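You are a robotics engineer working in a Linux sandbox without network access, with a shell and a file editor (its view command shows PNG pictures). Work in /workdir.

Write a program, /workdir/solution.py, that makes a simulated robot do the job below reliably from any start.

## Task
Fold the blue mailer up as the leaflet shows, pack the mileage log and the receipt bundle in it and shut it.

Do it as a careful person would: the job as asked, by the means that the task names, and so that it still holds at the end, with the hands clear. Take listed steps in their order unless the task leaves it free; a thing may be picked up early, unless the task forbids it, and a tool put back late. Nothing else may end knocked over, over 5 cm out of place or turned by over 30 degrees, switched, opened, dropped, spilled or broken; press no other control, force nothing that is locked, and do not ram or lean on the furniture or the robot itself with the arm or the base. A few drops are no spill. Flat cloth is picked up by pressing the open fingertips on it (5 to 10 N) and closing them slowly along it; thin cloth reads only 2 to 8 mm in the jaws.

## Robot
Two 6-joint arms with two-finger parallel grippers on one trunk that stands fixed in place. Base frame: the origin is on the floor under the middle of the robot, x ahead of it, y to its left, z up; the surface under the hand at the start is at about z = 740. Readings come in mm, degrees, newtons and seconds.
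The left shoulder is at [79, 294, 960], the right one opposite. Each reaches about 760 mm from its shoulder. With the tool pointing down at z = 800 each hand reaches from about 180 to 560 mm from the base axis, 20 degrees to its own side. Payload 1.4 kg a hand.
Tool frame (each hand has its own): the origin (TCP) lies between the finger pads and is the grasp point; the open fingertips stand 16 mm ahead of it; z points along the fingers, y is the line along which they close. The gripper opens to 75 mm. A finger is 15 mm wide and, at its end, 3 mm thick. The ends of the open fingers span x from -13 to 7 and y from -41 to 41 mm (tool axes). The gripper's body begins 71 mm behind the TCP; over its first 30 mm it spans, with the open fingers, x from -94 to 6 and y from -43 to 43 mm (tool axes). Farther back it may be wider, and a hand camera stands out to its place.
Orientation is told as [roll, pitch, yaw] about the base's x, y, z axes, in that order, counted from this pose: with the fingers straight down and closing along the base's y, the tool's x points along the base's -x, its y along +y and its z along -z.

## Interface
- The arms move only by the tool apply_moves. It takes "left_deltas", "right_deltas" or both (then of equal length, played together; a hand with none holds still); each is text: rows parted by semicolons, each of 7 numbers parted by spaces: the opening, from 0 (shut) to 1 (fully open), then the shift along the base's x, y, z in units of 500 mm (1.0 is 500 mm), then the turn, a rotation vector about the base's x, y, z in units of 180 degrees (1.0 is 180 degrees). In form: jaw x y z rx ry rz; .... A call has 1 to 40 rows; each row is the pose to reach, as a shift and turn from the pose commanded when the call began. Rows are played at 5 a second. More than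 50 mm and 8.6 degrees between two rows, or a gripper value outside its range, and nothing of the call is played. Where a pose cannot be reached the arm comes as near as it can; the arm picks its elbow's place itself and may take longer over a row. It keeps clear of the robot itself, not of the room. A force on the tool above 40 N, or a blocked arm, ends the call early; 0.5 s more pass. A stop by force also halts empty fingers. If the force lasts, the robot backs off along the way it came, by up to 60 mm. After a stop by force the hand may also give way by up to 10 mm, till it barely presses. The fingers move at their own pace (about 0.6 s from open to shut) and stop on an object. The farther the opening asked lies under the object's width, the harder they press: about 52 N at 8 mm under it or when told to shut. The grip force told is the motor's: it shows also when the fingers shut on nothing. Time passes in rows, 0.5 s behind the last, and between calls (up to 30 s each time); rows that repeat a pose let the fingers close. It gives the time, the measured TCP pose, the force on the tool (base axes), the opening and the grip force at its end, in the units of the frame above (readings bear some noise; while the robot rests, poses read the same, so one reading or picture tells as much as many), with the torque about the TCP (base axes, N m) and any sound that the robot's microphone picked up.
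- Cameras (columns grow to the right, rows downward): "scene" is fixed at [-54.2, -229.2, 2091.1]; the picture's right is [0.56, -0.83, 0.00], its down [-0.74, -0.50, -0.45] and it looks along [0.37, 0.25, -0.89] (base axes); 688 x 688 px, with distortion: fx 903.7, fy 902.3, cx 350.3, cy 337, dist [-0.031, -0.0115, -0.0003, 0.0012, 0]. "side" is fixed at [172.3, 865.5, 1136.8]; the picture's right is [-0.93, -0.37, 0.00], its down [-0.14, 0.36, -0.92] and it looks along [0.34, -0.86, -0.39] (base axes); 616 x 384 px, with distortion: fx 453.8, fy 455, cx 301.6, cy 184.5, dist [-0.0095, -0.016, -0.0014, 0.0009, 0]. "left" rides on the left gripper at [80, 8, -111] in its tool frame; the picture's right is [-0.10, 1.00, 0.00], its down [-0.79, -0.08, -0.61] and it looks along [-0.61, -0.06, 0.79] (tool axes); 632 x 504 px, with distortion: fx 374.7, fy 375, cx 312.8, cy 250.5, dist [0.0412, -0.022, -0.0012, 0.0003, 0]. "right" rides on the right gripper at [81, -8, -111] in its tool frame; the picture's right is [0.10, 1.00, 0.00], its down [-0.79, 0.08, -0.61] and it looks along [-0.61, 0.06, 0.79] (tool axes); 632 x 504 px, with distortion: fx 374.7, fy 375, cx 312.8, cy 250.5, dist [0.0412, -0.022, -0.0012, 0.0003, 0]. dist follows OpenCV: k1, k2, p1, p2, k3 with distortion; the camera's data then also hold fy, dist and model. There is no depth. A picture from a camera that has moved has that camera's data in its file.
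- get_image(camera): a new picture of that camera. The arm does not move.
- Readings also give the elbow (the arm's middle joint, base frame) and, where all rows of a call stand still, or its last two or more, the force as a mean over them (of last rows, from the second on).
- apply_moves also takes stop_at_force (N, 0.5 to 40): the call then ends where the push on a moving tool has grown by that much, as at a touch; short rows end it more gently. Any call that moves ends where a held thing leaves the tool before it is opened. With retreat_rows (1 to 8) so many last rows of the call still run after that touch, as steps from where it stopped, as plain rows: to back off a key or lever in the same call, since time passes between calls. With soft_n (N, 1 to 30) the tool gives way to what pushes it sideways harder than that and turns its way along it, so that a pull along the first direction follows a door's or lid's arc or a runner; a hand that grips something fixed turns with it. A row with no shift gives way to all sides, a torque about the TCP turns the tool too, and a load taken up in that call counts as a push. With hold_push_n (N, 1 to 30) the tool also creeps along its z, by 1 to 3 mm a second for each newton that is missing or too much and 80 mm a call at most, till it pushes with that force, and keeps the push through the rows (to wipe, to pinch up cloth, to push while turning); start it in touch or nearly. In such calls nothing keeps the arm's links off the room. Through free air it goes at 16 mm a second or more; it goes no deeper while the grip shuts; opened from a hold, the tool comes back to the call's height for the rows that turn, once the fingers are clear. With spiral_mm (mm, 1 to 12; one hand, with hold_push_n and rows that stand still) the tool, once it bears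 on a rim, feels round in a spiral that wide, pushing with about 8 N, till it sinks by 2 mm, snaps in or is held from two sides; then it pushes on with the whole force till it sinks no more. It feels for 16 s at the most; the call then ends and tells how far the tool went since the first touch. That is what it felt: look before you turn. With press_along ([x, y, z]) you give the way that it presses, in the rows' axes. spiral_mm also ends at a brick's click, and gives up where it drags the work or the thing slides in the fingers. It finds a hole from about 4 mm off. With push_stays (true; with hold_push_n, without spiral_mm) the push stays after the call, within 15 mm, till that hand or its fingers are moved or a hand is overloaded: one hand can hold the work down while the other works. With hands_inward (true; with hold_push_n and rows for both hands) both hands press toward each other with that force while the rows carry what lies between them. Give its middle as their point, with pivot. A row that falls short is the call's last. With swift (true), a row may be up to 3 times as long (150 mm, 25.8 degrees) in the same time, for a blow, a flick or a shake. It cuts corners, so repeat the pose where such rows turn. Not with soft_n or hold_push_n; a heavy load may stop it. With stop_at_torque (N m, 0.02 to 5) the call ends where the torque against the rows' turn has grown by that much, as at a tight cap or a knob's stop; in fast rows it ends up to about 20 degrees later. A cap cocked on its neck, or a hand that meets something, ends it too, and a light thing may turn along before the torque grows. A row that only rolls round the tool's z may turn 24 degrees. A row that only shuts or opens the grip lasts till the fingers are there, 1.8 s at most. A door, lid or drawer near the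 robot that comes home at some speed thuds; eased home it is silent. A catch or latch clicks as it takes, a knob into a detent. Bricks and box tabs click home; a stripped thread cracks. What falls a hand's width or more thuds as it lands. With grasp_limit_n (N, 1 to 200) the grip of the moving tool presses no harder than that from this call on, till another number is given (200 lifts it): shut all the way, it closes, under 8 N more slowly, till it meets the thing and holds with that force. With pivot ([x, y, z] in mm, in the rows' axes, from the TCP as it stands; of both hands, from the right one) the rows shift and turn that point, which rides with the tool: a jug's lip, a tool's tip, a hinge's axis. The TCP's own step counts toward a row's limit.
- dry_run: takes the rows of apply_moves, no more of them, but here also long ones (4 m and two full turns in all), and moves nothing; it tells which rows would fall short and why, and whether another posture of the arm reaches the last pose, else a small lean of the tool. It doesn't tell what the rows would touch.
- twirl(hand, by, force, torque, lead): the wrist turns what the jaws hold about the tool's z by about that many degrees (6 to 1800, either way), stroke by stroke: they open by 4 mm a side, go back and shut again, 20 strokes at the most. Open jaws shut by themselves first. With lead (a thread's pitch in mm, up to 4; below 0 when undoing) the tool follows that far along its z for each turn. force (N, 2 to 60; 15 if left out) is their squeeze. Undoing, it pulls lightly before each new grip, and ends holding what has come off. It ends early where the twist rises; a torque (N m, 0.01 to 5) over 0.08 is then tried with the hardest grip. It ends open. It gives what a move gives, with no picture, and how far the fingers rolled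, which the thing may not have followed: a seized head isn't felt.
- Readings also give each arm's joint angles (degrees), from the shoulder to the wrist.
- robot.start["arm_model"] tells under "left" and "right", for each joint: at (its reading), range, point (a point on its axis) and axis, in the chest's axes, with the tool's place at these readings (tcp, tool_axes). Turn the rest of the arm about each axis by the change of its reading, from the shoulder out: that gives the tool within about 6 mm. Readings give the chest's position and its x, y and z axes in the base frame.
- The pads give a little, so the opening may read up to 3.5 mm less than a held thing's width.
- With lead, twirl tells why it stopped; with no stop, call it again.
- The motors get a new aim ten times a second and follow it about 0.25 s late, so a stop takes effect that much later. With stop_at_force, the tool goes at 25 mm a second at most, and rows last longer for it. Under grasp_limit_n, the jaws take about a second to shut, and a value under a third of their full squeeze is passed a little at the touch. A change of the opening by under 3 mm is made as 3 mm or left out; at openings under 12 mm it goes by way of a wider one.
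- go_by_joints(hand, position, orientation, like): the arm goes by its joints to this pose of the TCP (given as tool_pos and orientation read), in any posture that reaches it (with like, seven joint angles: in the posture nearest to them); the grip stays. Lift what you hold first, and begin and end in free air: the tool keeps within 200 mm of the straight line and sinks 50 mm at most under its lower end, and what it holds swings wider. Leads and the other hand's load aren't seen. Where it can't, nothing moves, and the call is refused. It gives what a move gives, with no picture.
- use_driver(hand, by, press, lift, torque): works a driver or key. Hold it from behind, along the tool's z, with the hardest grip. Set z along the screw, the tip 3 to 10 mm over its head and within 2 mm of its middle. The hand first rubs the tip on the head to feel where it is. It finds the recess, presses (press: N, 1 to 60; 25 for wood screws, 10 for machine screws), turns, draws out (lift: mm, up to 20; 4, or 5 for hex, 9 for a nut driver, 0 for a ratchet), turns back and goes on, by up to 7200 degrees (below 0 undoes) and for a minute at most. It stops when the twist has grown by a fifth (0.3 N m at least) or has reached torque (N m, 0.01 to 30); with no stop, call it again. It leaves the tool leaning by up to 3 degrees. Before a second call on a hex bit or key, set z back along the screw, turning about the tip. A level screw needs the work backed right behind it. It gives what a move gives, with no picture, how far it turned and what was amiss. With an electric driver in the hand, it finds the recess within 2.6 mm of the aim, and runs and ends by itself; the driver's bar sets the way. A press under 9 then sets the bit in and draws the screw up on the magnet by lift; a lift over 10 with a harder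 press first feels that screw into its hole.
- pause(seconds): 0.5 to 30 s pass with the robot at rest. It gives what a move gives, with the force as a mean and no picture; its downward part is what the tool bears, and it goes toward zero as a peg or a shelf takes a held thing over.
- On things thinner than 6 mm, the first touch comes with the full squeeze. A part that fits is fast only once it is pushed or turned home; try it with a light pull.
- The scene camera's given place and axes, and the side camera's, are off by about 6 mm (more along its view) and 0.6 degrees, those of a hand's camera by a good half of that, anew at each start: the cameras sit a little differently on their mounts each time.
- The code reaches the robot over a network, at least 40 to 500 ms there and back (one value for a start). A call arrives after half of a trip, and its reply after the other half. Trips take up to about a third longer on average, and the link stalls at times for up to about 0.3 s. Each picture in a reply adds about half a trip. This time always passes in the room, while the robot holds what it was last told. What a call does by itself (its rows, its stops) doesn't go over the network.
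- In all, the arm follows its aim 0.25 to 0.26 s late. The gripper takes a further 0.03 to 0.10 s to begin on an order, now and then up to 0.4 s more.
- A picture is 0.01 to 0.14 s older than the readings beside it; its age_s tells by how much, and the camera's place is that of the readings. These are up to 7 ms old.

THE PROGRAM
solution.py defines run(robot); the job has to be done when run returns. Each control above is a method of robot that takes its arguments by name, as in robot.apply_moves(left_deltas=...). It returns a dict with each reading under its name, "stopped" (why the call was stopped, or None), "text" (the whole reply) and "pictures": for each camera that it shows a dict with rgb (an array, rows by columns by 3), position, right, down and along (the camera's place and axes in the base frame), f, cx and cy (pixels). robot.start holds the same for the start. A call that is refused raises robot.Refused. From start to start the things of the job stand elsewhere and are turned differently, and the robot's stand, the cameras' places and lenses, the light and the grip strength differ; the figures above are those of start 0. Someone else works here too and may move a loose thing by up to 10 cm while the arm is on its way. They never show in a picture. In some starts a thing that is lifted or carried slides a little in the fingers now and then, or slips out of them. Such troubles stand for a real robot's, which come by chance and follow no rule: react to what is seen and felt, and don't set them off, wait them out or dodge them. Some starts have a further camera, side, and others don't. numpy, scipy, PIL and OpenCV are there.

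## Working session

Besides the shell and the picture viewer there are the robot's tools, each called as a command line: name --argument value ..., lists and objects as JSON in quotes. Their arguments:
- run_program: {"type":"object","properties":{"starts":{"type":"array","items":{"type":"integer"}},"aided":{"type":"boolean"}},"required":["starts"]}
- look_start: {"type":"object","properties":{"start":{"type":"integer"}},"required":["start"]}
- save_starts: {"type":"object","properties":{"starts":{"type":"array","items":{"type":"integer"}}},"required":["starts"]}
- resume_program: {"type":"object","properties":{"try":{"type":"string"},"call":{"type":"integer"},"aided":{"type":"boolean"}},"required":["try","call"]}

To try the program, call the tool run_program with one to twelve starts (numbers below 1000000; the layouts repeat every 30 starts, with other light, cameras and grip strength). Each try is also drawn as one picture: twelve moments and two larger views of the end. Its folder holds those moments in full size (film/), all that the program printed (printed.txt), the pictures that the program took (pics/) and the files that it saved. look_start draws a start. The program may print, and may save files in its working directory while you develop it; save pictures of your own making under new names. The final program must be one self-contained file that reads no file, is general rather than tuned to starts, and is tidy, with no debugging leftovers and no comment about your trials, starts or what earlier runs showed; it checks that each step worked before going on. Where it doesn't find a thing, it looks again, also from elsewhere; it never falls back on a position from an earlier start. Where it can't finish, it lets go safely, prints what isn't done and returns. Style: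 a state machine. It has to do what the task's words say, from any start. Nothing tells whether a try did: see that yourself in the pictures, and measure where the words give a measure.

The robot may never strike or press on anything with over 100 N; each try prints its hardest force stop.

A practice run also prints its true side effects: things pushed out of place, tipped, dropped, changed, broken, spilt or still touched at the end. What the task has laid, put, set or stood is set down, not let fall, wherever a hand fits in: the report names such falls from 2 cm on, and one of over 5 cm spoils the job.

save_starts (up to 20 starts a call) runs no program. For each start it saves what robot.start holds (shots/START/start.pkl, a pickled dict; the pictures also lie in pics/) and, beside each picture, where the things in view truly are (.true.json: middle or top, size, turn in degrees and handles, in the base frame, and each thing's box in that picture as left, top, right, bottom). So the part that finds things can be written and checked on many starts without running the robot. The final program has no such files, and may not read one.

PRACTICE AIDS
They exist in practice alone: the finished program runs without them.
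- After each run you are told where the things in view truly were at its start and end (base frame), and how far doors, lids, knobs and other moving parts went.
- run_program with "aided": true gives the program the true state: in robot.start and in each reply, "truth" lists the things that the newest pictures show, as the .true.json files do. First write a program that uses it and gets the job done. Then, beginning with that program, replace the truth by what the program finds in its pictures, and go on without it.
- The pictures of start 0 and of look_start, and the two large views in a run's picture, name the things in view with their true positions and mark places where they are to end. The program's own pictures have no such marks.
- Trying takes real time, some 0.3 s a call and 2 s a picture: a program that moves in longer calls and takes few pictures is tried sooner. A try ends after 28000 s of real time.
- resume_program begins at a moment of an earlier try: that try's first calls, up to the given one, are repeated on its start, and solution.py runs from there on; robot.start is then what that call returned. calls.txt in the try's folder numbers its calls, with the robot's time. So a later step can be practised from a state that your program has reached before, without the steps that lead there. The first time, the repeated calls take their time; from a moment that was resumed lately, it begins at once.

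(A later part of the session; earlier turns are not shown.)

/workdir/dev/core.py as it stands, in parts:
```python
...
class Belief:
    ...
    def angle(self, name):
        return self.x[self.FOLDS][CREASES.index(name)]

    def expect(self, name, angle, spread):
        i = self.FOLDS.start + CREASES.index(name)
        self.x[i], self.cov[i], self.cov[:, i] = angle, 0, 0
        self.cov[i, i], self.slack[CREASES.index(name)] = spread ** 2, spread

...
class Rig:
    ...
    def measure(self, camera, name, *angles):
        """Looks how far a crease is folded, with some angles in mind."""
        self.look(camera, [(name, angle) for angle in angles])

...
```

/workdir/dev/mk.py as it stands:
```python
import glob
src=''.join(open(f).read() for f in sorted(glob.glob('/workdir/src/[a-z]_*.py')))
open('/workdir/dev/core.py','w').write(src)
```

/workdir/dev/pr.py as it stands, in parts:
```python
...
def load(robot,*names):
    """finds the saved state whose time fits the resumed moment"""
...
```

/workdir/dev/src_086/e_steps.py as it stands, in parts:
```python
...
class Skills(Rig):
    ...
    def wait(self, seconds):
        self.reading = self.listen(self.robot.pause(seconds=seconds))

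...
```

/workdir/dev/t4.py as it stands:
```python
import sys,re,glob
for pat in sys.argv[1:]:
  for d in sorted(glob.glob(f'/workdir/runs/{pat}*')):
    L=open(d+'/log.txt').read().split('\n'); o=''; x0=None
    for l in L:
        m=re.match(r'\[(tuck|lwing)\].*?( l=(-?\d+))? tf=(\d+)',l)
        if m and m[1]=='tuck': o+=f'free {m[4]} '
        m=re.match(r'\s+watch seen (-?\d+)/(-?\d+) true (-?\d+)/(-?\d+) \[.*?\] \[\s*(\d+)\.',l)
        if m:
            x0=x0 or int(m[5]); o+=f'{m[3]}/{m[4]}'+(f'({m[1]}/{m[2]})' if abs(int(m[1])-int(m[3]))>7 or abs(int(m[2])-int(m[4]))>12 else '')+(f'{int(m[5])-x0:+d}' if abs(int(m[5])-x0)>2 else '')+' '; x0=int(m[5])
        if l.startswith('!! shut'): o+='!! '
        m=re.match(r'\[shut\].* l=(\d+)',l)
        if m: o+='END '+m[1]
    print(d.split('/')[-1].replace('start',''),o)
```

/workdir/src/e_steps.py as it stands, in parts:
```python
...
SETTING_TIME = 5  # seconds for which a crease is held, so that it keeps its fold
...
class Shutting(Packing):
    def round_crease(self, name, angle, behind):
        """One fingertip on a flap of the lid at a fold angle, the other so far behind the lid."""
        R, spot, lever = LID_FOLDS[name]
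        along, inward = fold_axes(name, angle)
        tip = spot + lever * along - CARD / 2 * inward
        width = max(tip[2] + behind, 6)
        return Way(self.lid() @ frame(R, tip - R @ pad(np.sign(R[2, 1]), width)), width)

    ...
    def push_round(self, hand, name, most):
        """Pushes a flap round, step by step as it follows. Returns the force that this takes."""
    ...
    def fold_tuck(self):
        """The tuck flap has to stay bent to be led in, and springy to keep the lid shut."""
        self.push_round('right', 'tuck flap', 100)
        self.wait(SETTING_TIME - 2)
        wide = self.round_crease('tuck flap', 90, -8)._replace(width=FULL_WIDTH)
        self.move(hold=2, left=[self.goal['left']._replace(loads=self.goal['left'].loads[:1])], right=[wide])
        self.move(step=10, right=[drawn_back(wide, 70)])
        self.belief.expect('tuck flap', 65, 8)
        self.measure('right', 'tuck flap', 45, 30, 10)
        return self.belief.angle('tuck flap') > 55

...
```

```bash
cd /workdir; cat dev/pr.py; cat dev/dv.py; cat src/f_machine.py
```

```text
from dv import *
def tab(g,hand):
    T=g.spy.truth; a={n:T[n]['now'] for n in CREASES if n in T}; s=SIDE[hand]
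    P=unfolded(a)[hand+' inner wall']; p=put(P,[0,s*(STRIP_END+3.5),1.5])
    f=lambda n:('%5.1f'%T[n]['now'] if n in T else '  ?  ')+(' ' if n in g.seen else '*')
    return 'fw %s bw %s ow %s wt %s iw %s'%tuple(f(n) for n in('front wall','back wall',hand+' outer wall',hand+' wall top',hand+' inner wall'))+' tab y %.1f z %.1f'%(s*p[1],p[2])
def show(g,tag,hand):
    g.seen=set()
    for c in('left','right'):
        g.peek(c); g.seen|=set(g.spy.fresh)
    B=g.belief.mailer(); r=g.reading
    print(f'{tag:9}',tab(g,hand),'| tip',put(inv(B)@g.tool(hand),TIP),'F',B[:3,:3].T@np.array(r.get(hand+'_mean force',r[hand+'_ft_force'])),'w',g.width(hand),'G',r[hand+'_gripper_force'])
def load(robot,*names):
    """finds the saved state whose time fits the resumed moment"""
    best=None
    for f in sorted(sum((glob.glob(f'/workdir/runs/{n}*/state_*.pkl') for n in names),[])):
        d=pickle.load(open(f,'rb'))[0]
        e=abs(d['reading']['t']-robot.start['t'])+sum(norm(np.subtract(d['reading'][h+'_tool_pos'],robot.start.get(h+'_tool_pos',d['reading'][h+'_tool_pos']))) for h in HANDS)
        if best is None or e<best[0]: best=(e,f)
    run,tag=best[1].split('/')[-2],best[1].split('state_')[1][:-4]; print('loaded',run,tag,round(best[0],1))
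    return Dev.load(robot,run,tag)
def watch(g,*cams):
    play=g.play
    def f(rows):
        r=play(rows); h=list(rows[0])
        g.snap(f"{sys._getframe(2).f_code.co_name}<{sys._getframe(3).f_code.co_name} {h} n={len(rows)} "+' '.join(f"{g.tool(k)[:3,3]} z{g.tool(k)[:3,2]} w{g.width(k)}" for k in h),*cams); return r
    g.play=f
from core import *
import sys,pickle,os,time,glob,traceback
np.set_printoptions(precision=1,suppress=True,linewidth=200)
FAKE=False
def short(n): return ''.join(w[0] for w in n.split())
TAGS='bw fw lears lraise rbw llock rears rraise rlock log bundle rwing tuck lwing shut'.split()
class Spy:
    """logs truth and odd texts"""
    def __init__(s,robot): s.calls=0; s.robot=robot; s.Refused=robot.Refused; s.start=robot.start; s.truth={}; s.fresh=[]; s.take(robot.start,True)
    def take(s,r,quiet=False):
        if r.get('truth'):
            s.fresh=[t['name'].replace('blue mailer ','') for t in r['truth']]; s.truth.update(zip(s.fresh,r['truth']))
        if 'left_tool_pos' in r:
            s.r=r; extra=[l[:150].replace('; the commanded pose is now the measured one','').replace('the held thing left the tool','LEFT') for l in r['text'].split('\n') if l and not l.startswith(('t:','left_','right_','chest','left joints','right joints','stops so far'))]
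            if extra and not quiet: print('   >>',r['t'],extra)
        elif 'heard' in str(r.get('text')): print('   >> (pic)',[l for l in r['text'].split('\n') if 'heard' in l])
        return r
    def __getattr__(s,n):
        f=getattr(s.robot,n)
        def call(**k):
            s.calls+=1; return s.take(f(**k))
        return call
    def angles(s):
        m=s.truth.get('blue mailer')
        if not m: return ''
        return f"box {np.round(m['centre']).astype(int).tolist()} {m['yaw']+90:.0f} tilt {m['tilt']} "+' '.join(f"{short(n)}={s.truth[n]['now']:.0f}" for n in CREASES if n in s.fresh and abs(s.truth[n]['now'])>.9)
class Dev(Job):
    until=None
    def __init__(s,robot):
        s.n=0; s.spy=Spy(robot); super().__init__(s.spy)
    def dump(s,data,cam,tag,**more):
        s.n+=1
        pickle.dump(dict(data,cam=cam,tag=tag,read={k:v for k,v in s.reading.items() if k not in('pictures','truth','text')},truth=dict(s.spy.truth),fresh=s.spy.fresh,x=s.belief.x.copy(),cov=s.belief.cov.copy(),slack=s.belief.slack.copy(),anchor=s.belief.anchor.copy(),root=s.belief.root,**more),open(f'snap_{s.n:03d}_{cam}.pkl','wb'))
    def picture(s,camera,tag=''):
        pic=super().picture(camera)
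        s.dump(dict(rgb=pic.rgb,position=pic.pose[:3,3],right=pic.pose[:3,0],down=pic.pose[:3,1],along=pic.pose[:3,2],f=pic.focal[0],fy=pic.focal[1],cx=pic.centre[0],cy=pic.centre[1],dist=pic.dist),camera,tag,hidden=np.packbits(pic.hidden),joints=pic.joints,mount=pic.mount,width=pic.width,own=True); return pic
    def look(s,camera,*a,**k):
        seen=None
        try: seen=super().look(camera,*a,**k); return seen
        finally:
            B=s.belief.mailer(); T=s.spy.truth
            err=' '.join(f"{short(n)}{s.belief.angle(n)-T[n]['now']:+.0f}" for n in CREASES if n in s.spy.fresh and abs(s.belief.angle(n)-T[n]['now'])>7)
            print(f"  look {s.n} {camera} {seen.met if seen else '-'}/{seen.due if seen else '-'} at {put(B,[0,0,1.5])} {heading(B[:3,0]):.0f} tilt {np.degrees(np.arccos(min(1,B[2,2]))):.0f}",' '.join(f'{short(n)}={a:.0f}' for n,a in s.belief.angles().items() if abs(a)>2),'| TRUE',s.spy.angles(),'| ERR '+err if err else '')
    def snap(s,tag,*cams):
        for c in cams or('side',):
            try: s.dump(s.listen(s.spy.get_image(camera=c))['pictures'][c],c,tag)
            except s.robot.Refused: pass
        print(f"[{tag}] t={s.reading['t']:.0f}",s.spy.angles())
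    def move(s,**k):
        super().move(**k)
        f=sys._getframe(1).f_code.co_name
        if not FAKE and (f=='flatten_wall' and k['step']==3 or f=='seat_tab' and k.get('step')==3):
            h=[h for h in HANDS if h in k][0]; r=s.reading
            print(f"  {f[:4]} {h} t={r['t']} cmd={s.told[h].width:.1f} w={s.width(h)} G={r[h+'_gripper_force']} Fz={r[h+'_ft_force'][2]} tip={s.tip_on_mailer(h)} clicks={s.clicks}")
    def peek(s,cam='side'): s.listen(s.spy.get_image(camera=cam))
    def say(s,tag,*hands,at=TIP):
        o=''; B=s.belief.mailer()
        for h in hands: o+=f" | {h[0].upper()} tip {put(inv(B)@s.tool(h),at)} F {B[:3,:3].T@np.array(s.reading.get(h+'_mean force',s.reading[h+'_ft_force']))} w {s.width(h)}"
        print(f' {tag}',s.spy.angles(),o)
    def trust(s):
        for n in CREASES:
            if n in s.spy.truth: s.belief.expect(n,s.spy.truth[n]['now'],1)
    def tag(s): return TAGS[len(PLAN)-len(s.plan)] if s.plan else 'end'
    def work(s):
        tag=s.tag(); s.save('pre_'+tag)
        nxt=super().work(); s.snap(tag,'scene')
        return None if tag==s.until else nxt
    def search(s):
        nxt=super().search(); s.save('search_'+s.tag()); return nxt
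    def react(s,state,trouble):
        print('!!',s.tag(),state.__name__,'>'.join(f.name for f in traceback.extract_tb(trouble.__traceback__)[1:]),'call',s.spy.calls,'snap',s.n+1)
        s.snap('TROUBLE','scene','left','right','side'); s.save(f'trouble{s.spy.calls}')
        return super().react(state,trouble)
    def save(s,tag):
        if os.path.exists(f'state_{tag}.pkl'): tag+=f'_{s.spy.calls}'
        d={k:v for k,v in s.__dict__.items() if k not in('robot','spy','until','setbacks') and not callable(v)}; d['reading']={k:v for k,v in s.reading.items() if k!='pictures'}
        d['plan']=len(s.plan); d['hold']=s.hold and s.hold.__name__
        pickle.dump((d,s.spy.calls,s.spy.truth),open(f'state_{tag}.pkl','wb')); print('CP',tag,'call',s.spy.calls,'t',s.reading['t'])
    @classmethod
    def load(cls,robot,run,tag):
        s=cls.__new__(cls); s.robot=s.spy=Spy(robot); Job.__init__(s,s.spy)
        d,s.spy.calls,s.spy.truth=pickle.load(open(glob.glob(f'/workdir/runs/{run}*/state_{tag}.pkl')[0],'rb')); s.__dict__.update(d)
        s.plan=PLAN[len(PLAN)-d['plan']:]; s.hold=d['hold'] and getattr(Holding,d['hold'])
        return s
def _truth_pose(s,item):
    t=s.spy.truth.get(item.name); return t and np.array(t['centre'],float)
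def _see_item(s,camera,item,*a,**k):
    pose=Job.see_item(s,camera,item,*a,**k); c=_truth_pose(s,item)
    if c is not None: print(f'  item {s.n} {camera} {item.name[:7]}',None if pose is None else put(inv(pose),c)-[0,0,8],'' if item.name in s.spy.fresh else 'stale', 'in box',put(inv(flat(*s.spy.truth['blue mailer']['centre'][:2],s.spy.truth['blue mailer']['yaw']+90)),c) if c[1]>20 else '')
    return pose
def _seen_grip(s,item,grip):
    new=Job.seen_grip(s,item,grip); c=_truth_pose(s,item)
    if c is not None: print(f'  held {s.n} {item.name[:7]} moved',(new-grip)[:3,3],'truth in new frame',put(new@inv(s.tool('right')),c)-[0,0,8],'' if item.name in s.spy.fresh else 'stale')
    return new
Dev.see_item=_see_item; Dev.seen_grip=_seen_grip
def _watch_lid(s):
    r=Job.watch_lid(s); T=s.spy.truth
    if 'lid' in T: print('  watch seen %.0f/%.0f'%r,'true %.0f/%.0f'%(T['lid']['now'],T['tuck flap']['now']),s.belief.mailer()[:2,3],np.array(T['blue mailer']['centre'][:2]),'w',s.width('left'),'F',s.reading['left_ft_force'])
    return r
Dev.watch_lid=_watch_lid


# ---------------------------------------------------------------- the state machine

Step = namedtuple('Step', 'name hold work args', defaults=((),))
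PLAN = [
    Step('fold up the back wall', Holding.hold_base, Folding.fold_back_wall),
    Step('fold up the front wall', Holding.hold_base, Folding.fold_front_wall),
    Step('turn in the left ears', Holding.hold_front_wall, Folding.fold_ears, ['left']),
    Step('raise the left side', Holding.hold_front_wall, Folding.raise_strip, ['left']),
    Step('right the back wall', Holding.hold_front_wall, Folding.right_back_wall),
    Step('lock the left side', Holding.hold_front_wall, Folding.lock_wall, ['left']),
    Step('turn in the right ears', Holding.hold_left_wall, Folding.fold_ears, ['right']),
    Step('raise the right side', Holding.hold_left_wall, Folding.raise_strip, ['right']),
    Step('lock the right side', Holding.hold_left_wall, Folding.lock_wall, ['right']),
    Step('pack the mileage log', Holding.stand_to_pack, Packing.pack, [ITEMS[0], 0]),
    Step('pack the receipt bundle', Holding.stand_to_pack, Packing.pack, [ITEMS[1], THICK]),
    Step('fold the right wing', Holding.hold_lid, Shutting.fold_wing, ['right']),
    Step('fold the tuck flap', Holding.hold_lid, Shutting.fold_tuck),
    Step('fold the left wing', Holding.hold_front, Shutting.fold_wing, ['left']),
    Step('shut the lid', Holding.stand_to_shut, Shutting.shut_lid)]
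TRIES = 5


class Job(Shutting):
    """Each state returns the next one. A trouble leads to back_off, to release or, after too many, to give_up."""

    def __init__(self, robot):
        super().__init__(robot)
        self.plan, self.troubles, self.calibrated = list(PLAN), 0, False
        self.setbacks = (Trouble, robot.Refused, ValueError, ArithmeticError)  # the last two: geometry without a solution

    def run(self, state=None):
        state = state or self.begin
        while state:
            try:
                state = state()
            except self.setbacks as trouble:
                state = self.react(state, trouble)

    def react(self, state, trouble):
        print(f'Trouble in trying to {self.plan[0].name}: {trouble}')
        self.troubles += 1
        if self.troubles >= TRIES:
            return self.give_up
        # What is still pinched in the air is not let go at the first doubt.
        aloft = self.hold == Holding.hold_base and self.width('right') > 1 and self.troubles < 3
        keeps_hold = state == self.work and self.hold and (aloft or not isinstance(trouble, Lost))
        return self.back_off if keeps_hold else self.release

    def begin(self):
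        self.move(step=40, turn=8, **{hand: [self.parked(hand)._replace(width=FULL_WIDTH)] for hand in HANDS})
        return self.search

    def search(self):
        if not self.calibrated:
            self.belief = Belief(self.arms)
        self.find_mailer()
        self.park(*HANDS)
        if not self.calibrated:
            self.calibrate()
            self.calibrated = True
        if self.plan[0].work == Folding.fold_front_wall and self.belief.angle('front wall') > 35:
            self.plan.pop(0)
        return self.take_hold

    def take_hold(self):
        hold = self.plan[0].hold
        if hold != self.hold:
            self.hold = None
            hold(self)
            self.hold = hold
        return self.work

    def work(self):
        step = self.plan[0]
        if not step.work(self, *step.args):
            raise Trouble('the check fails')
        self.plan.pop(0)
        self.troubles = 0
        return self.take_hold if self.plan else self.finish

    def back_off(self):
        """The working hand gets clear, the holding one stays."""
        for hand in HANDS:
            if hand != self.holder:
                self.withdraw(hand)
        return self.take_hold

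    def clear_hands(self):
        self.hold = None
        for hand in sorted(HANDS, key=lambda hand: hand == self.holder):
            with contextlib.suppress(*self.setbacks):
                if hand == self.holder:
                    self.lay_down()
            with contextlib.suppress(*self.setbacks):
                self.withdraw(hand)
        self.carry_with(None)
        if self.belief.angle('front wall') > 35 and self.belief.angle('left inner wall') < 80:
            self.belief.expect('front wall', 66, 8)

    def release(self):
        self.clear_hands()
        return self.search

    def give_up(self):
        self.clear_hands()
        print('Not done:', ', '.join(step.name for step in self.plan))

    def finish(self):
        print('The mailer is folded, packed and shut.')


def run(robot):
    Job(robot).run()
```

```bash
cd /workdir; cat > dev/exp.py <<'E'
from pr import *
def run(robot):
    g=load(robot,'142_')
    g.run(g.work)
E
cat solution.py; cd dev; python3 mk.py; python3 fake.py 2>&1 | tail -3
```

```text
import sys; sys.path.insert(0,'/workdir/dev')
import exp
def run(robot):
    import io, contextlib, traceback
    with open('log.txt','w') as f, contextlib.redirect_stdout(f):
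        try: exp.run(robot)
        except Exception: print(traceback.format_exc()[-700:])
shut t=775 gap 555
The mailer is folded, packed and shut.
cpu 7.4
```

resume_program --try "142_start52" --call 269 --aided true

```text
start 52: the program ran to its end; ended at 804 s after 155 calls; force stops 0; side effects: none; picture: runs/147_start52/film.png
truly, at the start (base frame, mm): blue mailer middle [277.0, 63.0, 741.0], turned -90.0 degrees; mileage log middle [375.0, -273.0, 752.0], turned 90.0 degrees; blue mailer inside top [281.0, 63.0, 743.0], turned -90.0 degrees; receipt bundle middle [475.0, -280.0, 752.0], turned 81.0 degrees; blue mailer front wall middle [203.0, 64.0, 741.0], turned to 0.0 degrees (shut 90.0, open 0.0); blue mailer back wall middle [351.0, 63.0, 741.0], turned to -0.0 degrees (shut 90.0, open 0.0); blue mailer right outer wall middle [276.0, -48.0, 741.0], turned to -0.0 degrees (shut 90.0, open 0.0); blue mailer right front ear middle [203.0, -36.0, 741.0], turned to -0.0 degrees (shut 90.0, open 0.0); blue mailer right back ear middle [348.0, -37.0, 741.0], turned to 0.0 degrees (shut 90.0, open 0.0); blue mailer left outer wall middle [277.0, 174.0, 741.0], turned to -0.0 degrees (shut 90.0, open 0.0); blue mailer right wall top middle [276.0, -79.0, 741.0], turned to -0.0 degrees (shut 90.0, open 0.0); blue mailer left front ear middle [205.0, 164.0, 741.0], turned to -0.0 degrees (shut 90.0, open 0.0); blue mailer left back ear middle [350.0, 163.0, 741.0], turned to 0.0 degrees (shut 90.0, open 0.0); blue mailer lid middle [423.0, 62.0, 741.0], turned to -0.0 degrees (shut 90.0, open 0.0); blue mailer left wall top middle [277.0, 205.0, 741.0], turned to -0.0 degrees (shut 90.0, open 0.0); blue mailer right inner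 wall middle [275.0, -109.0, 741.0], turned to -0.0 degrees (shut 90.0, open 0.0)
truly, at the end (base frame, mm): blue mailer middle [342.0, 329.0, 741.0], turned -28.0 degrees; mileage log middle [357.0, 343.0, 751.0], turned 152.0 degrees; blue mailer inside top [344.0, 333.0, 743.0], turned -28.0 degrees; receipt bundle middle [370.0, 336.0, 767.0], turned -28.0 degrees; blue mailer left lid wing middle [291.0, 387.0, 841.0], turned to 90.7 degrees (shut 90.0, open 0.0); blue mailer tuck flap middle [353.0, 350.0, 892.0], turned to 76.1 degrees (shut 90.0, open 0.0); blue mailer lid middle [364.0, 371.0, 841.0], turned to -0.1 degrees (shut 90.0, open 0.0); blue mailer left wall top middle [271.0, 367.0, 796.0], turned to 93.0 degrees (shut 90.0, open 0.0); blue mailer left outer wall middle [268.0, 368.0, 769.0], turned to 89.5 degrees (shut 90.0, open 0.0); blue mailer left inner wall middle [275.0, 365.0, 769.0], turned to 86.3 degrees (shut 90.0, open 0.0); blue mailer right lid wing middle [420.0, 319.0, 841.0], turned to 85.3 degrees (shut 90.0, open 0.0); blue mailer back wall middle [364.0, 370.0, 769.0], turned to 89.9 degrees (shut 90.0, open 0.0); blue mailer front wall middle [320.0, 288.0, 769.0], turned to 90.0 degrees (shut 90.0, open 0.0); blue mailer right wall top middle [413.0, 292.0, 796.0], turned to 94.5 degrees (shut 90.0, open 0.0); blue mailer right inner wall middle [410.0, 294.0, 769.0], turned to 84.7 degrees (shut 90.0, open 0.0); blue mailer right outer wall middle [416.0, 290.0, 769.0], turned to 89.5 degrees (shut 90.0, open 0.0)
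truly, parts that move: blue mailer front wall turns from 90 (shut) to 0 (open) degrees: 0 at the start, 0 to 91.4 on the way, 90 at the end; blue mailer back wall turns from 90 (shut) to 0 (open) degrees: -0 at the start, -0 to 91.4 on the way, 89.9 at the end; blue mailer right outer wall turns from 90 (shut) to 0 (open) degrees: -0 at the start, -0 to 89.5 on the way, 89.5 at the end; blue mailer right front ear turns from 90 (shut) to 0 (open) degrees: -0 at the start, -0 to 89.4 on the way, 89.4 at the end; blue mailer right back ear turns from 90 (shut) to 0 (open) degrees: 0 at the start, 0 to 89.4 on the way, 89.4 at the end; blue mailer left outer wall turns from 90 (shut) to 0 (open) degrees: -0 at the start, -0 to 89.5 on the way, 89.5 at the end; blue mailer right wall top turns from 90 (shut) to 0 (open) degrees: -0 at the start, -0 to 94.6 on the way, 94.5 at the end; blue mailer left front ear turns from 90 (shut) to 0 (open) degrees: -0 at the start, -0 to 89.4 on the way, 89.4 at the end
```

resume_program --try "142_start35" --call 264 --aided true

```text
start 35: the program ran to its end; ended at 820 s after 158 calls; force stops 0; side effects: none; picture: runs/148_start35/film.png
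truly, at the start (base frame, mm): blue mailer middle [296.0, 148.0, 741.0], turned -56.0 degrees; mileage log middle [379.0, -169.0, 752.0], turned -4.0 degrees; blue mailer inside top [300.0, 150.0, 743.0], turned -56.0 degrees; receipt bundle middle [365.0, -268.0, 752.0], turned -13.0 degrees; records tray middle [372.0, -219.0, 745.0], turned -8.0 degrees; blue mailer right inner wall middle [394.0, 7.0, 741.0], turned to -0.0 degrees (shut 90.0, open 0.0); blue mailer back wall middle [358.0, 190.0, 741.0], turned to -0.0 degrees (shut 90.0, open 0.0); blue mailer right wall top middle [377.0, 31.0, 741.0], turned to -0.0 degrees (shut 90.0, open 0.0); blue mailer front wall middle [236.0, 107.0, 741.0], turned to 0.0 degrees (shut 90.0, open 0.0); blue mailer right front ear middle [293.0, 25.0, 741.0], turned to -0.0 degrees (shut 90.0, open 0.0); blue mailer left outer wall middle [234.0, 240.0, 741.0], turned to -0.0 degrees (shut 90.0, open 0.0); blue mailer left back ear middle [300.0, 272.0, 741.0], turned to 0.0 degrees (shut 90.0, open 0.0); blue mailer right outer wall middle [359.0, 57.0, 741.0], turned to -0.0 degrees (shut 90.0, open 0.0); blue mailer left front ear middle [180.0, 190.0, 741.0], turned to -0.0 degrees (shut 90.0, open 0.0); blue mailer right back ear middle [413.0, 107.0, 741.0], turned to 0.0 degrees (shut 90.0, open 0.0); blue mailer left wall top middle [216.0, 265.0, 741.0], turned to -0.0 degrees (shut 90.0, open 0.0)
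truly, at the end (base frame, mm): blue mailer middle [396.0, 296.0, 741.0], turned -48.0 degrees; mileage log middle [410.0, 303.0, 751.0], turned 132.0 degrees; blue mailer inside top [399.0, 299.0, 743.0], turned -48.0 degrees; receipt bundle middle [407.0, 304.0, 767.0], turned 132.0 degrees; blue mailer left lid wing middle [368.0, 368.0, 841.0], turned to 89.5 degrees (shut 90.0, open 0.0); blue mailer left wall top middle [343.0, 356.0, 796.0], turned to 92.0 degrees (shut 90.0, open 0.0); blue mailer tuck flap middle [412.0, 310.0, 886.0], turned to 90.5 degrees (shut 90.0, open 0.0); blue mailer left outer wall middle [341.0, 359.0, 769.0], turned to 89.5 degrees (shut 90.0, open 0.0); blue mailer left inner wall middle [345.0, 353.0, 770.0], turned to 87.3 degrees (shut 90.0, open 0.0); blue mailer lid middle [431.0, 327.0, 841.0], turned to 0.5 degrees (shut 90.0, open 0.0); blue mailer front wall middle [361.0, 265.0, 769.0], turned to 89.8 degrees (shut 90.0, open 0.0); blue mailer back wall middle [431.0, 327.0, 769.0], turned to 90.0 degrees (shut 90.0, open 0.0); blue mailer right lid wing middle [462.0, 261.0, 841.0], turned to 94.9 degrees (shut 90.0, open 0.0); blue mailer right wall top middle [449.0, 236.0, 796.0], turned to 94.3 degrees (shut 90.0, open 0.0); records tray middle [372.0, -219.0, 745.0], turned -8.0 degrees; blue mailer right inner wall middle [447.0, 239.0, 769.0], turned to 85.0 degrees (shut 90.0, open 0.0)
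truly, parts that move: blue mailer right inner wall turns from 90 (shut) to 0 (open) degrees: -0 at the start, -0 to 85 on the way, 85 at the end; blue mailer back wall turns from 90 (shut) to 0 (open) degrees: -0 at the start, -0 to 91.4 on the way, 90 at the end; blue mailer right wall top turns from 90 (shut) to 0 (open) degrees: -0 at the start, -0 to 94.4 on the way, 94.3 at the end; blue mailer front wall turns from 90 (shut) to 0 (open) degrees: 0 at the start, 0 to 91.3 on the way, 89.8 at the end; blue mailer right front ear turns from 90 (shut) to 0 (open) degrees: -0 at the start, -0 to 89.4 on the way, 89.4 at the end; blue mailer left outer wall turns from 90 (shut) to 0 (open) degrees: -0 at the start, -0 to 89.5 on the way, 89.5 at the end; blue mailer left back ear turns from 90 (shut) to 0 (open) degrees: 0 at the start, 0 to 89.4 on the way, 89.4 at the end; blue mailer right outer wall turns from 90 (shut) to 0 (open) degrees: -0 at the start, -0 to 89.5 on the way, 89.5 at the end
```

```bash
cd /workdir; python3 dev/t4.py 147 148; cut -c1-230 runs/147_start52/log.txt | grep -v '^CP' | tail -60
```

```text
147_52 free 68 10/105 12/111 13/115 13/120 13/122 13/123 13/126 -2/121(-13/140)-15 -3/141(-22/151)-10 !! !! !! !! !! 
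148_35 free 74 9/108 7/117 7/122 8/124 7/128 6/131 6/136 6/137 5/141 3/142 0/146 -2/149 -2/150 -2/151 -2/151 -3/152 !! !! !! !! !! 
loaded 142_start52 pre_tuck 1.5
  look 68 right 40/41 at [337.  138.  739.9] -6 tilt 1 fw=90 bw=86 lfe=90 lbe=90 low=88 lwt=91 liw=87 rfe=90 rbe=90 rlw=90 row=94 rwt=93 riw=87 | TRUE box [350, 128, 741] -5 tilt 0 fw=89 bw=89 l=-2 lfe=89 low=90 lwt=93 liw=86 rbe=
  look 69 right 84/88 at [339.7 129.4 741.4] -5 tilt 1 fw=91 bw=88 tf=68 lfe=90 lbe=90 low=87 lwt=90 liw=87 rfe=90 rbe=90 rlw=83 row=94 rwt=93 riw=87 | TRUE box [350, 127, 743] -5 tilt 1 fw=90 bw=90 tf=68 lfe=89 lbe=89 low=90 lwt=
[tuck] t=607 box [350, 127, 743] -5 tilt 1 fw=90 bw=90 tf=68 lfe=89 lbe=89 low=90 lwt=93 liw=86 rlw=86 rwt=95
  look 71 scene 143/169 at [340.2 129.2 741.5] -3 tilt 0 fw=92 bw=88 tf=68 lfe=90 lbe=90 low=87 lwt=90 liw=87 rfe=90 rbe=90 rlw=83 row=95 rwt=93 riw=87 | TRUE box [351, 126, 741] -5 tilt 0 fw=90 bw=90 l=-1 tf=68 lfe=89 lbe=89 low=
  look 72 scene 137/160 at [339.7 129.3 741.5] -4 tilt 0 fw=93 bw=88 tf=68 lfe=90 lbe=90 low=87 lwt=90 liw=87 rfe=90 rbe=90 rlw=83 row=95 rwt=93 riw=87 | TRUE box [351, 126, 741] -5 tilt 0 fw=90 bw=90 l=-1 tf=68 lfe=89 lwt=93 rfe=
  look 73 right 75/87 at [342.5 130.  741.5] -6 tilt 0 fw=92 bw=90 tf=69 lfe=90 lbe=90 low=87 lwt=90 liw=87 rfe=90 rbe=90 rlw=82 row=90 rwt=93 riw=87 | TRUE box [351, 126, 741] -5 tilt 0 fw=90 bw=90 l=-1 tf=68 lfe=89 lwt=93 rfe=89
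  look 74 left 52/55 at [339.9 119.1 739.9] -5 tilt 0 fw=91 bw=90 tf=68 lfe=90 lbe=90 low=89 lwt=90 liw=87 rfe=90 rbe=90 rlw=82 row=90 rwt=93 riw=87 | TRUE box [351, 126, 741] -7 tilt 0 fw=90 bw=90 lfe=89 lwt=93 liw=86 rfe=89 rlw=
  look 75 left 91/93 at [341.8 122.4 739.9] -5 tilt 1 fw=90 bw=90 tf=68 lfe=90 lbe=90 llw=89 low=88 lwt=90 liw=87 rfe=90 rbe=90 rlw=82 row=90 rwt=93 riw=87 | TRUE box [351, 126, 741] -6 tilt 0 fw=90 bw=90 lbe=89 llw=91 low=90 lwt=
[lwing] t=661 box [351, 126, 741] -6 tilt 0 fw=90 bw=90 lbe=89 llw=91 low=90 lwt=93 liw=86 rfe=89 rlw=86 row=90 rwt=94 riw=85
  look 77 scene 80/102 at [389.6 139.5 741.5] 9 tilt 0 fw=90 bw=91 tf=68 lfe=90 lbe=90 llw=89 low=88 lwt=90 liw=87 rfe=90 rbe=90 rlw=82 row=91 rwt=93 riw=87 | TRUE box [398, 137, 741] 8 tilt 0 fw=90 bw=90 tf=68 lfe=89 lbe=89 llw=9
  look 78 right 54/56 at [388.6 145.9 741.5] 8 tilt 0 fw=88 bw=89 tf=68 lfe=90 lbe=90 llw=89 low=89 lwt=90 liw=87 rfe=90 rbe=90 rlw=82 row=90 rwt=93 riw=87 | TRUE box [398, 137, 741] 8 tilt 0 fw=90 bw=90 tf=68 lfe=89 llw=91 lwt=93
  look 79 left 78/82 at [389.6 139.8 741.5] 7 tilt 0 fw=90 bw=91 tf=68 lfe=90 lbe=90 llw=91 low=90 lwt=91 liw=87 rfe=90 rbe=90 rlw=82 row=90 rwt=93 riw=87 | TRUE box [398, 137, 741] 8 tilt 0 fw=90 bw=90 tf=68 lfe=89 lbe=89 llw=91 
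  watch seen 9/104 true 10/105 [387.9 145.9] [398. 137.] w 43.9 F [0.3, -0.5, 2.4]
  watch seen 13/109 true 12/111 [387.6 146.6] [398. 137.] w 43.9 F [0.5, -0.3, 2.6]
  watch seen 14/112 true 13/115 [387.6 147.1] [398. 137.] w 43.9 F [1.0, 0.8, 3.0]
  watch seen 13/119 true 13/120 [385.5 146.6] [397. 137.] w 41.2 F [0.7, 0.2, 3.7]
  watch seen 13/120 true 13/122 [386.1 146.8] [397. 137.] w 41.2 F [0.3, 0.0, 3.7]
  watch seen 13/121 true 13/123 [386.2 146.8] [397. 137.] w 41.2 F [0.1, 0.1, 2.9]
  watch seen 14/125 true 13/126 [384.8 146.7] [396. 137.] w 40.2 F [0.3, -1.0, 2.4]
  watch seen -13/140 true -2/121 [364.2 146.1] [381. 136.] w 43.7 F [0.8, 0.8, 1.5]
   >> 714.5 ['stopped in row 3 (left hand): LEFT']
  watch seen -22/151 true -3/141 [375.3 154.3] [371. 139.] w 33.4 F [-1.3, -0.9, -0.1]
!! shut work work>work>shut_lid>enter_tuck>move>move>order_for call 359 snap 98
[TROUBLE] t=716 box [371, 139, 756] 9 tilt 18 fw=90 bw=90 l=-3 tf=141 lbe=89 llw=91 low=90 lwt=93 liw=86 rlw=86 row=90 rwt=94 riw=85
Trouble in trying to shut the lid: the left hand cannot reach [433. 190. 864.]
   >> 724.5 ['stopped in row 10 (left hand): LEFT']
  look 102 right -/- at [375.3 159.1 741.5] 8 tilt 0 fw=89 bw=90 l=-19 tf=72 lfe=90 lbe=90 llw=92 low=90 lwt=87 liw=87 rfe=90 rbe=90 rlw=87 row=89 rwt=93 riw=87 | TRUE box [342, 329, 741] 62 tilt 0 fw=90 bw=90 tf=76 lbe=89 llw=91 
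!! shut work work>work>shut_lid>enter_tuck>look>look call 373 snap 103
[TROUBLE] t=741 box [342, 329, 741] 62 tilt 0 fw=90 bw=90 tf=76 llw=91 low=90 lwt=93 liw=86 rlw=85 row=90 rwt=94 riw=85
Trouble in trying to shut the lid: the right camera does not show the mailer where it should be
!! shut take_hold take_hold>stand_to_shut>stand_at>pinch_front>go call 384 snap 108
[TROUBLE] t=753 box [342, 329, 741] 62 tilt 0 fw=90 bw=90 tf=76 llw=91 low=90 lwt=93 liw=86 rlw=85 row=90 rwt=94 riw=85
Trouble in trying to shut the lid: the right hand finds no clear way to [362. 257. 841.]
!! shut search search>search>find_mailer call 401 snap 118
[TROUBLE] t=775 box [342, 329, 741] 62 tilt 0 fw=90 bw=90 tf=76 lbe=89 llw=91 low=90 lwt=93 liw=86 rlw=85 rwt=94 riw=85
Trouble in trying to shut the lid: the mailer is nowhere to be seen
!! shut search search>search>find_mailer call 418 snap 128
[TROUBLE] t=799 box [342, 329, 741] 62 tilt 0 fw=90 bw=90 tf=76 llw=91 low=90 lwt=93 liw=86 rlw=85 row=90 rwt=94 riw=85
Trouble in trying to shut the lid: the mailer is nowhere to be seen
Not done: shut the lid
```

```bash
cd /workdir; awk '/def fold_tuck/,/def felt_lid/' dev/src_142/e_steps.py; awk '/def enter_tuck/,/def press_lid/' dev/src_142/e_steps.py; python3 dev/t4.py 142
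```

```text
    def fold_tuck(self):
        """The tuck flap is folded no farther than need be: its spring is what keeps the lid shut."""
        self.push_round('right', 'tuck flap', 82)
        self.wait(SETTING_TIME)
        self.push_flap('right', 'tuck flap', 45, 14, 0)
        self.move(step=10, right=[drawn_back(self.goal['right'], 50)])
        self.belief.expect('tuck flap', 58, 8)
        self.measure('right', 'tuck flap', 35, 10)
        return self.belief.angle('tuck flap') > 32

    def astride_tuck(self, lid, tuck, slant=20, behind=0, gap=0, extra=0):
        """With the lid this far shut: one fingertip on the tuck flap, the other on or behind the lid."""
        along, inward = fold_axes('tuck flap', tuck)
        tip = [TUCK_X, 20, CARD / 2] + 34 * along - (CARD / 2 + gap) * inward
        R, width = rot(EY * slant) @ SHUTTING, tip[2] / cos(slant) + behind
        pose = self.belief.mailer() @ unfolded({'back wall': 90, 'lid': lid})['lid']
        push = pose[:3, :3] @ (blend({0: (-3.5, 0, 0.3), 35: (-3.5, 0, 2), 55: (-1.8, 0, 2.3)}, lid) + extra * EZ)
        return Way(pose @ frame(R, tip - R @ pad(-1, width)), width, [] if gap else [(push, TIP)])

    def felt_lid(self):
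    def enter_tuck(self):
        """Turns the lid down with the tuck flap held just so far in that it passes the front wall."""
        self.go('right', self.at([-65, -175, 70], lean(30, -105, -105), 60))
        self.look('right')
        self.go('left', drawn_back(self.astride_tuck(self.belief.angle('lid'), self.belief.angle('tuck flap'), 8, 14), 35))
        self.look('left')
        lid, tuck = self.belief.angle('lid'), self.belief.angle('tuck flap')
        start, fold, extra = self.belief.mailer(), 122, -max(lid, 0) / 15
        self.move(step=8, left=[self.astride_tuck(lid, tuck, 8, 14, 4), self.astride_tuck(lid + 3, 85, 16, 10, extra=extra)])
        # Till the lid leans, it is turned by a push down on the flap: a pull would drag the mailer along.
        for target in (10, 19, 26):
            if lid < 14:
                self.move(step=6, turn=4, hold=1, left=[self.astride_tuck(target, 100, 20, 7)])
                lid, tuck = self.watch_lid()
        target = lid
        for _ in range(14):
            self.move(step=6, turn=4, hold=1, left=[self.astride_tuck(target, fold, extra=extra)])
            lid, tuck = self.watch_lid()
            if lid > 64:
                return
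            if lid > 52 and tuck < 100 or apart(self.belief.mailer(), start)[0] > 80:
                break
            fold += 0.8 * (np.clip(tuck, 119, 128) - tuck)
            extra = np.clip(extra + (target - lid + 2) / 20, -2, 2)
            if lid < 30 or tuck > 112:
                target = min(target + 9, lid + 14, 66)
        raise Trouble('the lid does not come down')

    def press_lid(self):
142_33 free 51 13/103 15/108 21/109 19/121-3 29/124(17/124) 34/123(25/124) 43/122 54/121 63/119 72/118 END 92
142_35 free 42 15/95 28/92 40/99 46/101+19 57/73(37/152)+40 58/70(41/136) 60/70(48/131) 65/70 !! !! END 53
142_39 free 56 14/96 20/113 30/120 42/125 51/126+3 58/125+7 62/123+12 65/122+7 END 92
142_45 free 43 14/94 15/115 17/127 22/131 26/134 35/132 51/126-6 63/122-7 END 92
142_47 free 65 13/101 19/103 20/120 31/120 41/120 50/120 60/120 69/120 END 92
142_48 free 54 15/99 25/100 31/117 37/127 46/127 55/127 63/126 68/125 END 92
142_49 free 58 16/98 22/99 30/116 41/117 50/118+3 59/116+5 65/112+9 70/110+12 END 92
142_50 free 61 12/101 18/102 18/120 20/133-6 26/134 34/131-5 45/130-8 60/126-9 70/122-7 END 92
142_51 free 53 14/95 10/125-3 17/134 25/134 32/134 46/131 58/130 69/127 END 92
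142_52 free 35 23/79(22/92) 43/80+5 55/55(43/152)+37 58/53(32/136) 61/52(32/134) 64/52(45/128) 70/52(56/126) 76/52(62/131) 77/52(65/125) !! !! !! !! !! 
142_53 free 58 15/99 22/100 26/121 36/121 46/121 55/121 64/121 71/119+3 END 92
142_54 free 54 14/98 15/120 21/126 31/126 41/126 50/125 61/124 67/123 END 92
```

```bash
cd /workdir; grep -n "^[A-Z_, ]* = " src/*.py | cut -c1-200 | head -90; grep -n "def crease_moment" -A12 src/*.py
```

```text
src/a_geom.py:15:TABLE = 740.0
src/a_geom.py:16:HANDS = ('left', 'right')
src/a_geom.py:17:OTHER = {'left': 'right', 'right': 'left'}
src/a_geom.py:18:SIDE = {'left': 1, 'right': -1}
src/a_geom.py:19:EX, EY, EZ = np.eye(3)
src/a_geom.py:54:    M = np.eye(4)
src/a_geom.py:63:    R = rot(vector)
src/a_geom.py:97:DOWN = np.diag([-1.0, 1.0, -1.0])
src/a_geom.py:105:    R = pose[:3, :3] @ DOWN
src/a_geom.py:111:JOINTS = [0, 1, 3, 4, 5, 6]
src/a_geom.py:112:SERVO_STIFFNESS = np.array([80, 80, 80, 10, 10, 10.0])  # N m per radian
src/a_geom.py:113:TIP = np.array([1.0, 0.0, 16.0])
src/a_geom.py:132:            M = M @ about(point, axis * turn)
src/a_geom.py:152:            J = np.vstack([np.cross(axes, M[:3, 3] - points).T, 200 * axes.T])
src/b_mailer.py:5:CARD = 3.0
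src/b_mailer.py:6:WALL_X, WALL_H = 46.5, 55.0
src/b_mailer.py:7:EAR_Y, OUTER_Y, TOP_Y, INNER_Y, STRIP_END = 79.9, 83.3, 138.3, 145.2, 198.0
src/b_mailer.py:8:LID_X, TUCK_X, WING_Y, SLOT_Y = 101.5, 191.0, 72.0, 76.3
src/b_mailer.py:56:PANELS = build_panels()
src/b_mailer.py:57:NAMES = list(PANELS)
src/b_mailer.py:58:CREASES = NAMES[1:]
src/b_mailer.py:99:EDGE_PANEL, EDGE_PLACE, EDGE_OUT, EDGE_CUT = edge_samples()
src/b_mailer.py:100:PANEL_MAP = panel_map()
src/b_mailer.py:101:CARRIED = np.array([[crease in lineage(name) for crease in CREASES] for name in NAMES], int)
src/b_mailer.py:128:FACE_PANEL, FACE_PLACE = face_samples()
src/c_vision.py:166:    OFFSETS = {'left': slice(0, 6), 'right': slice(15, 21)}
src/c_vision.py:167:    FOOT = {'left': slice(6, 9), 'right': slice(21, 24)}
src/c_vision.py:168:    MOUNT = {'left': slice(9, 15), 'right': slice(24, 30), 'scene': slice(30, 36)}
src/c_vision.py:169:    PLACE, FOLDS = slice(36, 42), slice(42, 42 + len(CREASES))
src/c_vision.py:282:        J = np.zeros((len(edges.panel), len(self.x)))
src/c_vision.py:312:            J = self.edge_jacobian(picture, camera, edges, poses)
src/c_witems.py:5:THICK, TRAY = 16.0, 4.0
src/c_witems.py:6:BRIGHT, GREEN, YELLOW = np.array([[1, 1, 1], [-3, 3, 0], [3, 0, -3]]) / 3
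src/c_witems.py:10:ITEMS = [
src/d_rig.py:4:FULL_WIDTH = 75.0
src/d_rig.py:26:    R = np.array([np.cross(y, z), y, z]).T
src/d_rig.py:66:TRUNK = np.vstack([grid((160, 160), (-440, 440), (790, 850)), grid((60, 160), (-440, 440), (850, 850))])
src/e_steps.py:5:LEAFLET_SLOPE = 0.65  # the leaflet behind the work leans back by this much for its height
src/e_steps.py:7:HANDOVER = frame(rot(EZ * 55) @ rot(EY * 6), [365, 130, 950])
src/e_steps.py:8:LID_HANDOVER = frame(rot(EZ * 33) @ rot(EY * 13), [345, 168, 922])
src/e_steps.py:9:ALOFT = frame(rot(EZ * 86) @ rot(EY * -5) @ rot(EX * 62), [395, 25, 1155])
src/e_steps.py:10:EAR_PLACE = {'left': flat(372, 238, 10), 'right': flat(363, 254, -21)}
src/e_steps.py:11:ROLL_PLACE = {'left': flat(370, 238, 4), 'right': flat(365, 150, 0)}
src/e_steps.py:12:STRIP_OFFER = {'left': flat(360, 110, 12, TABLE + 90) @ about(-48 * EY, EX * 20),
src/e_steps.py:14:PACKING_PLACE = flat(343, 134, -3)
src/e_steps.py:15:SHUTTING_PLACE = flat(395, 138, 9)
src/e_steps.py:17:FROM_FRONT = aim([0, 0, 0], EX, x=-EY)[:3, :3]
src/e_steps.py:18:FRONT_GRIP = aim([-WALL_X - 16, -48, CARD / 2], [cos(30), sin(30), 0], x=-EY)
src/e_steps.py:19:FROM_SIDE = {'left': aim([0, 0, 0], [-sin(38), -cos(38), 0], x=EX)[:3, :3],
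src/e_steps.py:121:        R = next(filter(clear, (lean(tilt, 0, 180) for tilt in range(10, 40))), lean(40, 0, 180))
src/e_steps.py:178:        R = lean(15, -90, -90)
src/e_steps.py:314:SETTING_TIME = 5  # seconds for which a crease is held, so that it keeps its fold
src/e_steps.py:316:EAR_PUSHES = {
src/e_steps.py:579:ABOVE = np.array([-14.0, 0, 66])
src/e_steps.py:704:FROM_TOP = aim([0, 0, 0], [-cos(35), sin(35), 0], x=-EY)[:3, :3]
src/e_steps.py:705:SHUTTING = aim([0, 0, 0], [-cos(25), -sin(25), 0], x=EY)[:3, :3]
src/e_steps.py:706:LID_FOLDS = {'tuck flap': (FROM_TOP, np.array([TUCK_X, -12, CARD / 2]), 32),
src/e_steps.py:797:        R = rot(EY * (lid - tilt)) @ SHUTTING
src/f_machine.py:6:PLAN = [
src/f_machine.py:22:TRIES = 5
src/b_mailer.py:143:def crease_moment(name, angle):
src/b_mailer.py-144-    """N mm that it takes to fold a crease this far."""
src/b_mailer.py-145-    length = {'wall': 160 if 'outer' not in name and 'inner' not in name else 92, 'lid': 144, 'flap': 134, 'ear': 49,
src/b_mailer.py-146-              'wing': 80, 'top': 88}[name.split()[-1]]
src/b_mailer.py-147-    return 1.3 * length * max(0, min(1, angle / 15))
```

```bash
cd /workdir/dev; grep -n "LID_FOLDS = " -A3 src_142/e_steps.py ../src/e_steps.py; cp ../src/e_steps.py e_steps_147.py; python3 - <<'E'
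import re
old=open('src_142/e_steps.py').read(); new=open('../src/e_steps.py').read()
def part(s,a,b): return s[s.index(a):s.index(b)]
new=new.replace(part(new,'    def astride_tuck','    def felt_lid'),part(old,'    def astride_tuck','    def felt_lid'))
new=new.replace(part(new,'    def enter_tuck','    def press_lid'),part(old,'    def enter_tuck','    def press_lid'))
new=new.replace("self.push_round('right', 'tuck flap', 100)\n        self.wait(SETTING_TIME - 2)","self.push_round('right', 'tuck flap', 84)\n        self.wait(SETTING_TIME)")
new=new.replace("wide = self.round_crease('tuck flap', 90, -8)","wide = self.round_crease('tuck flap', 80, -8)")
new=new.replace("self.belief.expect('tuck flap', 65, 8)\n        self.measure('right', 'tuck flap', 45, 30, 10)\n        return self.belief.angle('tuck flap') > 55","self.belief.expect('tuck flap', 58, 8)\n        self.measure('right', 'tuck flap', 42, 28, 10)\n        return self.belief.angle('tuck flap') > 48")
open('../src/e_steps.py','w').write(new)
E
python3 mk.py; python3 fake.py 2>&1 | tail -3; awk '/def fold_tuck/,/def astride/' ../src/e_steps.py
```

```text
src_142/e_steps.py:706:LID_FOLDS = {'tuck flap': (FROM_TOP, np.array([TUCK_X, -12, CARD / 2]), 40),
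src_142/e_steps.py-707-             **{hand + ' lid wing': (FROM_SIDE[hand], np.array([145, s * WING_Y, CARD / 2]), 33) for hand, s in SIDE.items()}}
src_142/e_steps.py-708-
src_142/e_steps.py-709-
--
../src/e_steps.py:706:LID_FOLDS = {'tuck flap': (FROM_TOP, np.array([TUCK_X, -12, CARD / 2]), 32),
../src/e_steps.py-707-             **{hand + ' lid wing': (FROM_SIDE[hand], np.array([145, s * WING_Y, CARD / 2]), 33) for hand, s in SIDE.items()}}
../src/e_steps.py-708-
../src/e_steps.py-709-
shut t=767 gap 555
The mailer is folded, packed and shut.
cpu 7.2
    def fold_tuck(self):
        """The tuck flap has to stay bent to be led in, and springy to keep the lid shut."""
        self.push_round('right', 'tuck flap', 84)
        self.wait(SETTING_TIME)
        wide = self.round_crease('tuck flap', 80, -8)._replace(width=FULL_WIDTH)
        self.move(hold=2, left=[self.goal['left']._replace(loads=self.goal['left'].loads[:1])], right=[wide])
        self.move(step=10, right=[drawn_back(wide, 70)])
        self.belief.expect('tuck flap', 58, 8)
        self.measure('right', 'tuck flap', 42, 28, 10)
        return self.belief.angle('tuck flap') > 48

    def astride_tuck(self, lid, tuck, slant=20, behind=0, gap=0, extra=0):
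```

resume_program --try "142_start52" --call 269 --aided true

```text
start 52: the program ran to its end; ended at 768 s after 108 calls; force stops 0; side effects: none; picture: runs/149_start52/film.png
truly, at the start (base frame, mm): blue mailer middle [277.0, 63.0, 741.0], turned -90.0 degrees; mileage log middle [375.0, -273.0, 752.0], turned 90.0 degrees; blue mailer inside top [281.0, 63.0, 743.0], turned -90.0 degrees; receipt bundle middle [475.0, -280.0, 752.0], turned 81.0 degrees; blue mailer front wall middle [203.0, 64.0, 741.0], turned to 0.0 degrees (shut 90.0, open 0.0); blue mailer back wall middle [351.0, 63.0, 741.0], turned to -0.0 degrees (shut 90.0, open 0.0); blue mailer right outer wall middle [276.0, -48.0, 741.0], turned to -0.0 degrees (shut 90.0, open 0.0); blue mailer right front ear middle [203.0, -36.0, 741.0], turned to -0.0 degrees (shut 90.0, open 0.0); blue mailer right back ear middle [348.0, -37.0, 741.0], turned to 0.0 degrees (shut 90.0, open 0.0); blue mailer left outer wall middle [277.0, 174.0, 741.0], turned to -0.0 degrees (shut 90.0, open 0.0); blue mailer right wall top middle [276.0, -79.0, 741.0], turned to -0.0 degrees (shut 90.0, open 0.0); blue mailer left front ear middle [205.0, 164.0, 741.0], turned to -0.0 degrees (shut 90.0, open 0.0); blue mailer left back ear middle [350.0, 163.0, 741.0], turned to 0.0 degrees (shut 90.0, open 0.0); blue mailer lid middle [423.0, 62.0, 741.0], turned to -0.0 degrees (shut 90.0, open 0.0); blue mailer left wall top middle [277.0, 205.0, 741.0], turned to -0.0 degrees (shut 90.0, open 0.0); blue mailer right inner wall middle [275.0, -109.0, 741.0], turned to -0.0 degrees (shut 90.0, open 0.0)
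truly, at the end (base frame, mm): blue mailer middle [349.0, 158.0, 741.0], turned -73.0 degrees; blue mailer inside top [352.0, 159.0, 743.0], turned -73.0 degrees; receipt bundle middle [359.0, 152.0, 767.0], turned -71.0 degrees; blue mailer left wall top middle [325.0, 235.0, 796.0], turned to 93.0 degrees (shut 90.0, open 0.0); blue mailer left outer wall middle [324.0, 238.0, 769.0], turned to 89.5 degrees (shut 90.0, open 0.0); blue mailer left inner wall middle [327.0, 231.0, 769.0], turned to 86.2 degrees (shut 90.0, open 0.0); blue mailer left lid wing middle [330.0, 226.0, 775.0], turned to 95.2 degrees (shut 90.0, open 0.0); records tray middle [425.0, -277.0, 745.0], turned 86.0 degrees; blue mailer lid middle [349.0, 158.0, 794.0], turned to 91.5 degrees (shut 90.0, open 0.0); blue mailer back wall middle [392.0, 171.0, 769.0], turned to 91.4 degrees (shut 90.0, open 0.0); blue mailer tuck flap middle [306.0, 146.0, 768.0], turned to 88.0 degrees (shut 90.0, open 0.0); blue mailer front wall middle [304.0, 145.0, 769.0], turned to 89.1 degrees (shut 90.0, open 0.0); blue mailer right wall top middle [372.0, 81.0, 796.0], turned to 94.5 degrees (shut 90.0, open 0.0); blue mailer right lid wing middle [371.0, 89.0, 775.0], turned to 88.8 degrees (shut 90.0, open 0.0); blue mailer right inner wall middle [371.0, 85.0, 769.0], turned to 84.7 degrees (shut 90.0, open 0.0); blue mailer right front ear middle [346.0, 74.0, 768.0], turned to 89.4 degrees (shut 90.0, open 0.0)
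truly, parts that move: blue mailer front wall turns from 90 (shut) to 0 (open) degrees: 0 at the start, 0 to 91.4 on the way, 89.1 at the end; blue mailer back wall turns from 90 (shut) to 0 (open) degrees: -0 at the start, -0 to 91.4 on the way, 91.4 at the end; blue mailer right outer wall turns from 90 (shut) to 0 (open) degrees: -0 at the start, -0 to 89.5 on the way, 89.5 at the end; blue mailer right front ear turns from 90 (shut) to 0 (open) degrees: -0 at the start, -0 to 89.4 on the way, 89.4 at the end; blue mailer right back ear turns from 90 (shut) to 0 (open) degrees: 0 at the start, 0 to 89.4 on the way, 89.4 at the end; blue mailer left outer wall turns from 90 (shut) to 0 (open) degrees: -0 at the start, -0 to 89.5 on the way, 89.5 at the end; blue mailer right wall top turns from 90 (shut) to 0 (open) degrees: -0 at the start, -0 to 94.6 on the way, 94.5 at the end; blue mailer left front ear turns from 90 (shut) to 0 (open) degrees: -0 at the start, -0 to 89.4 on the way, 89.4 at the end
```

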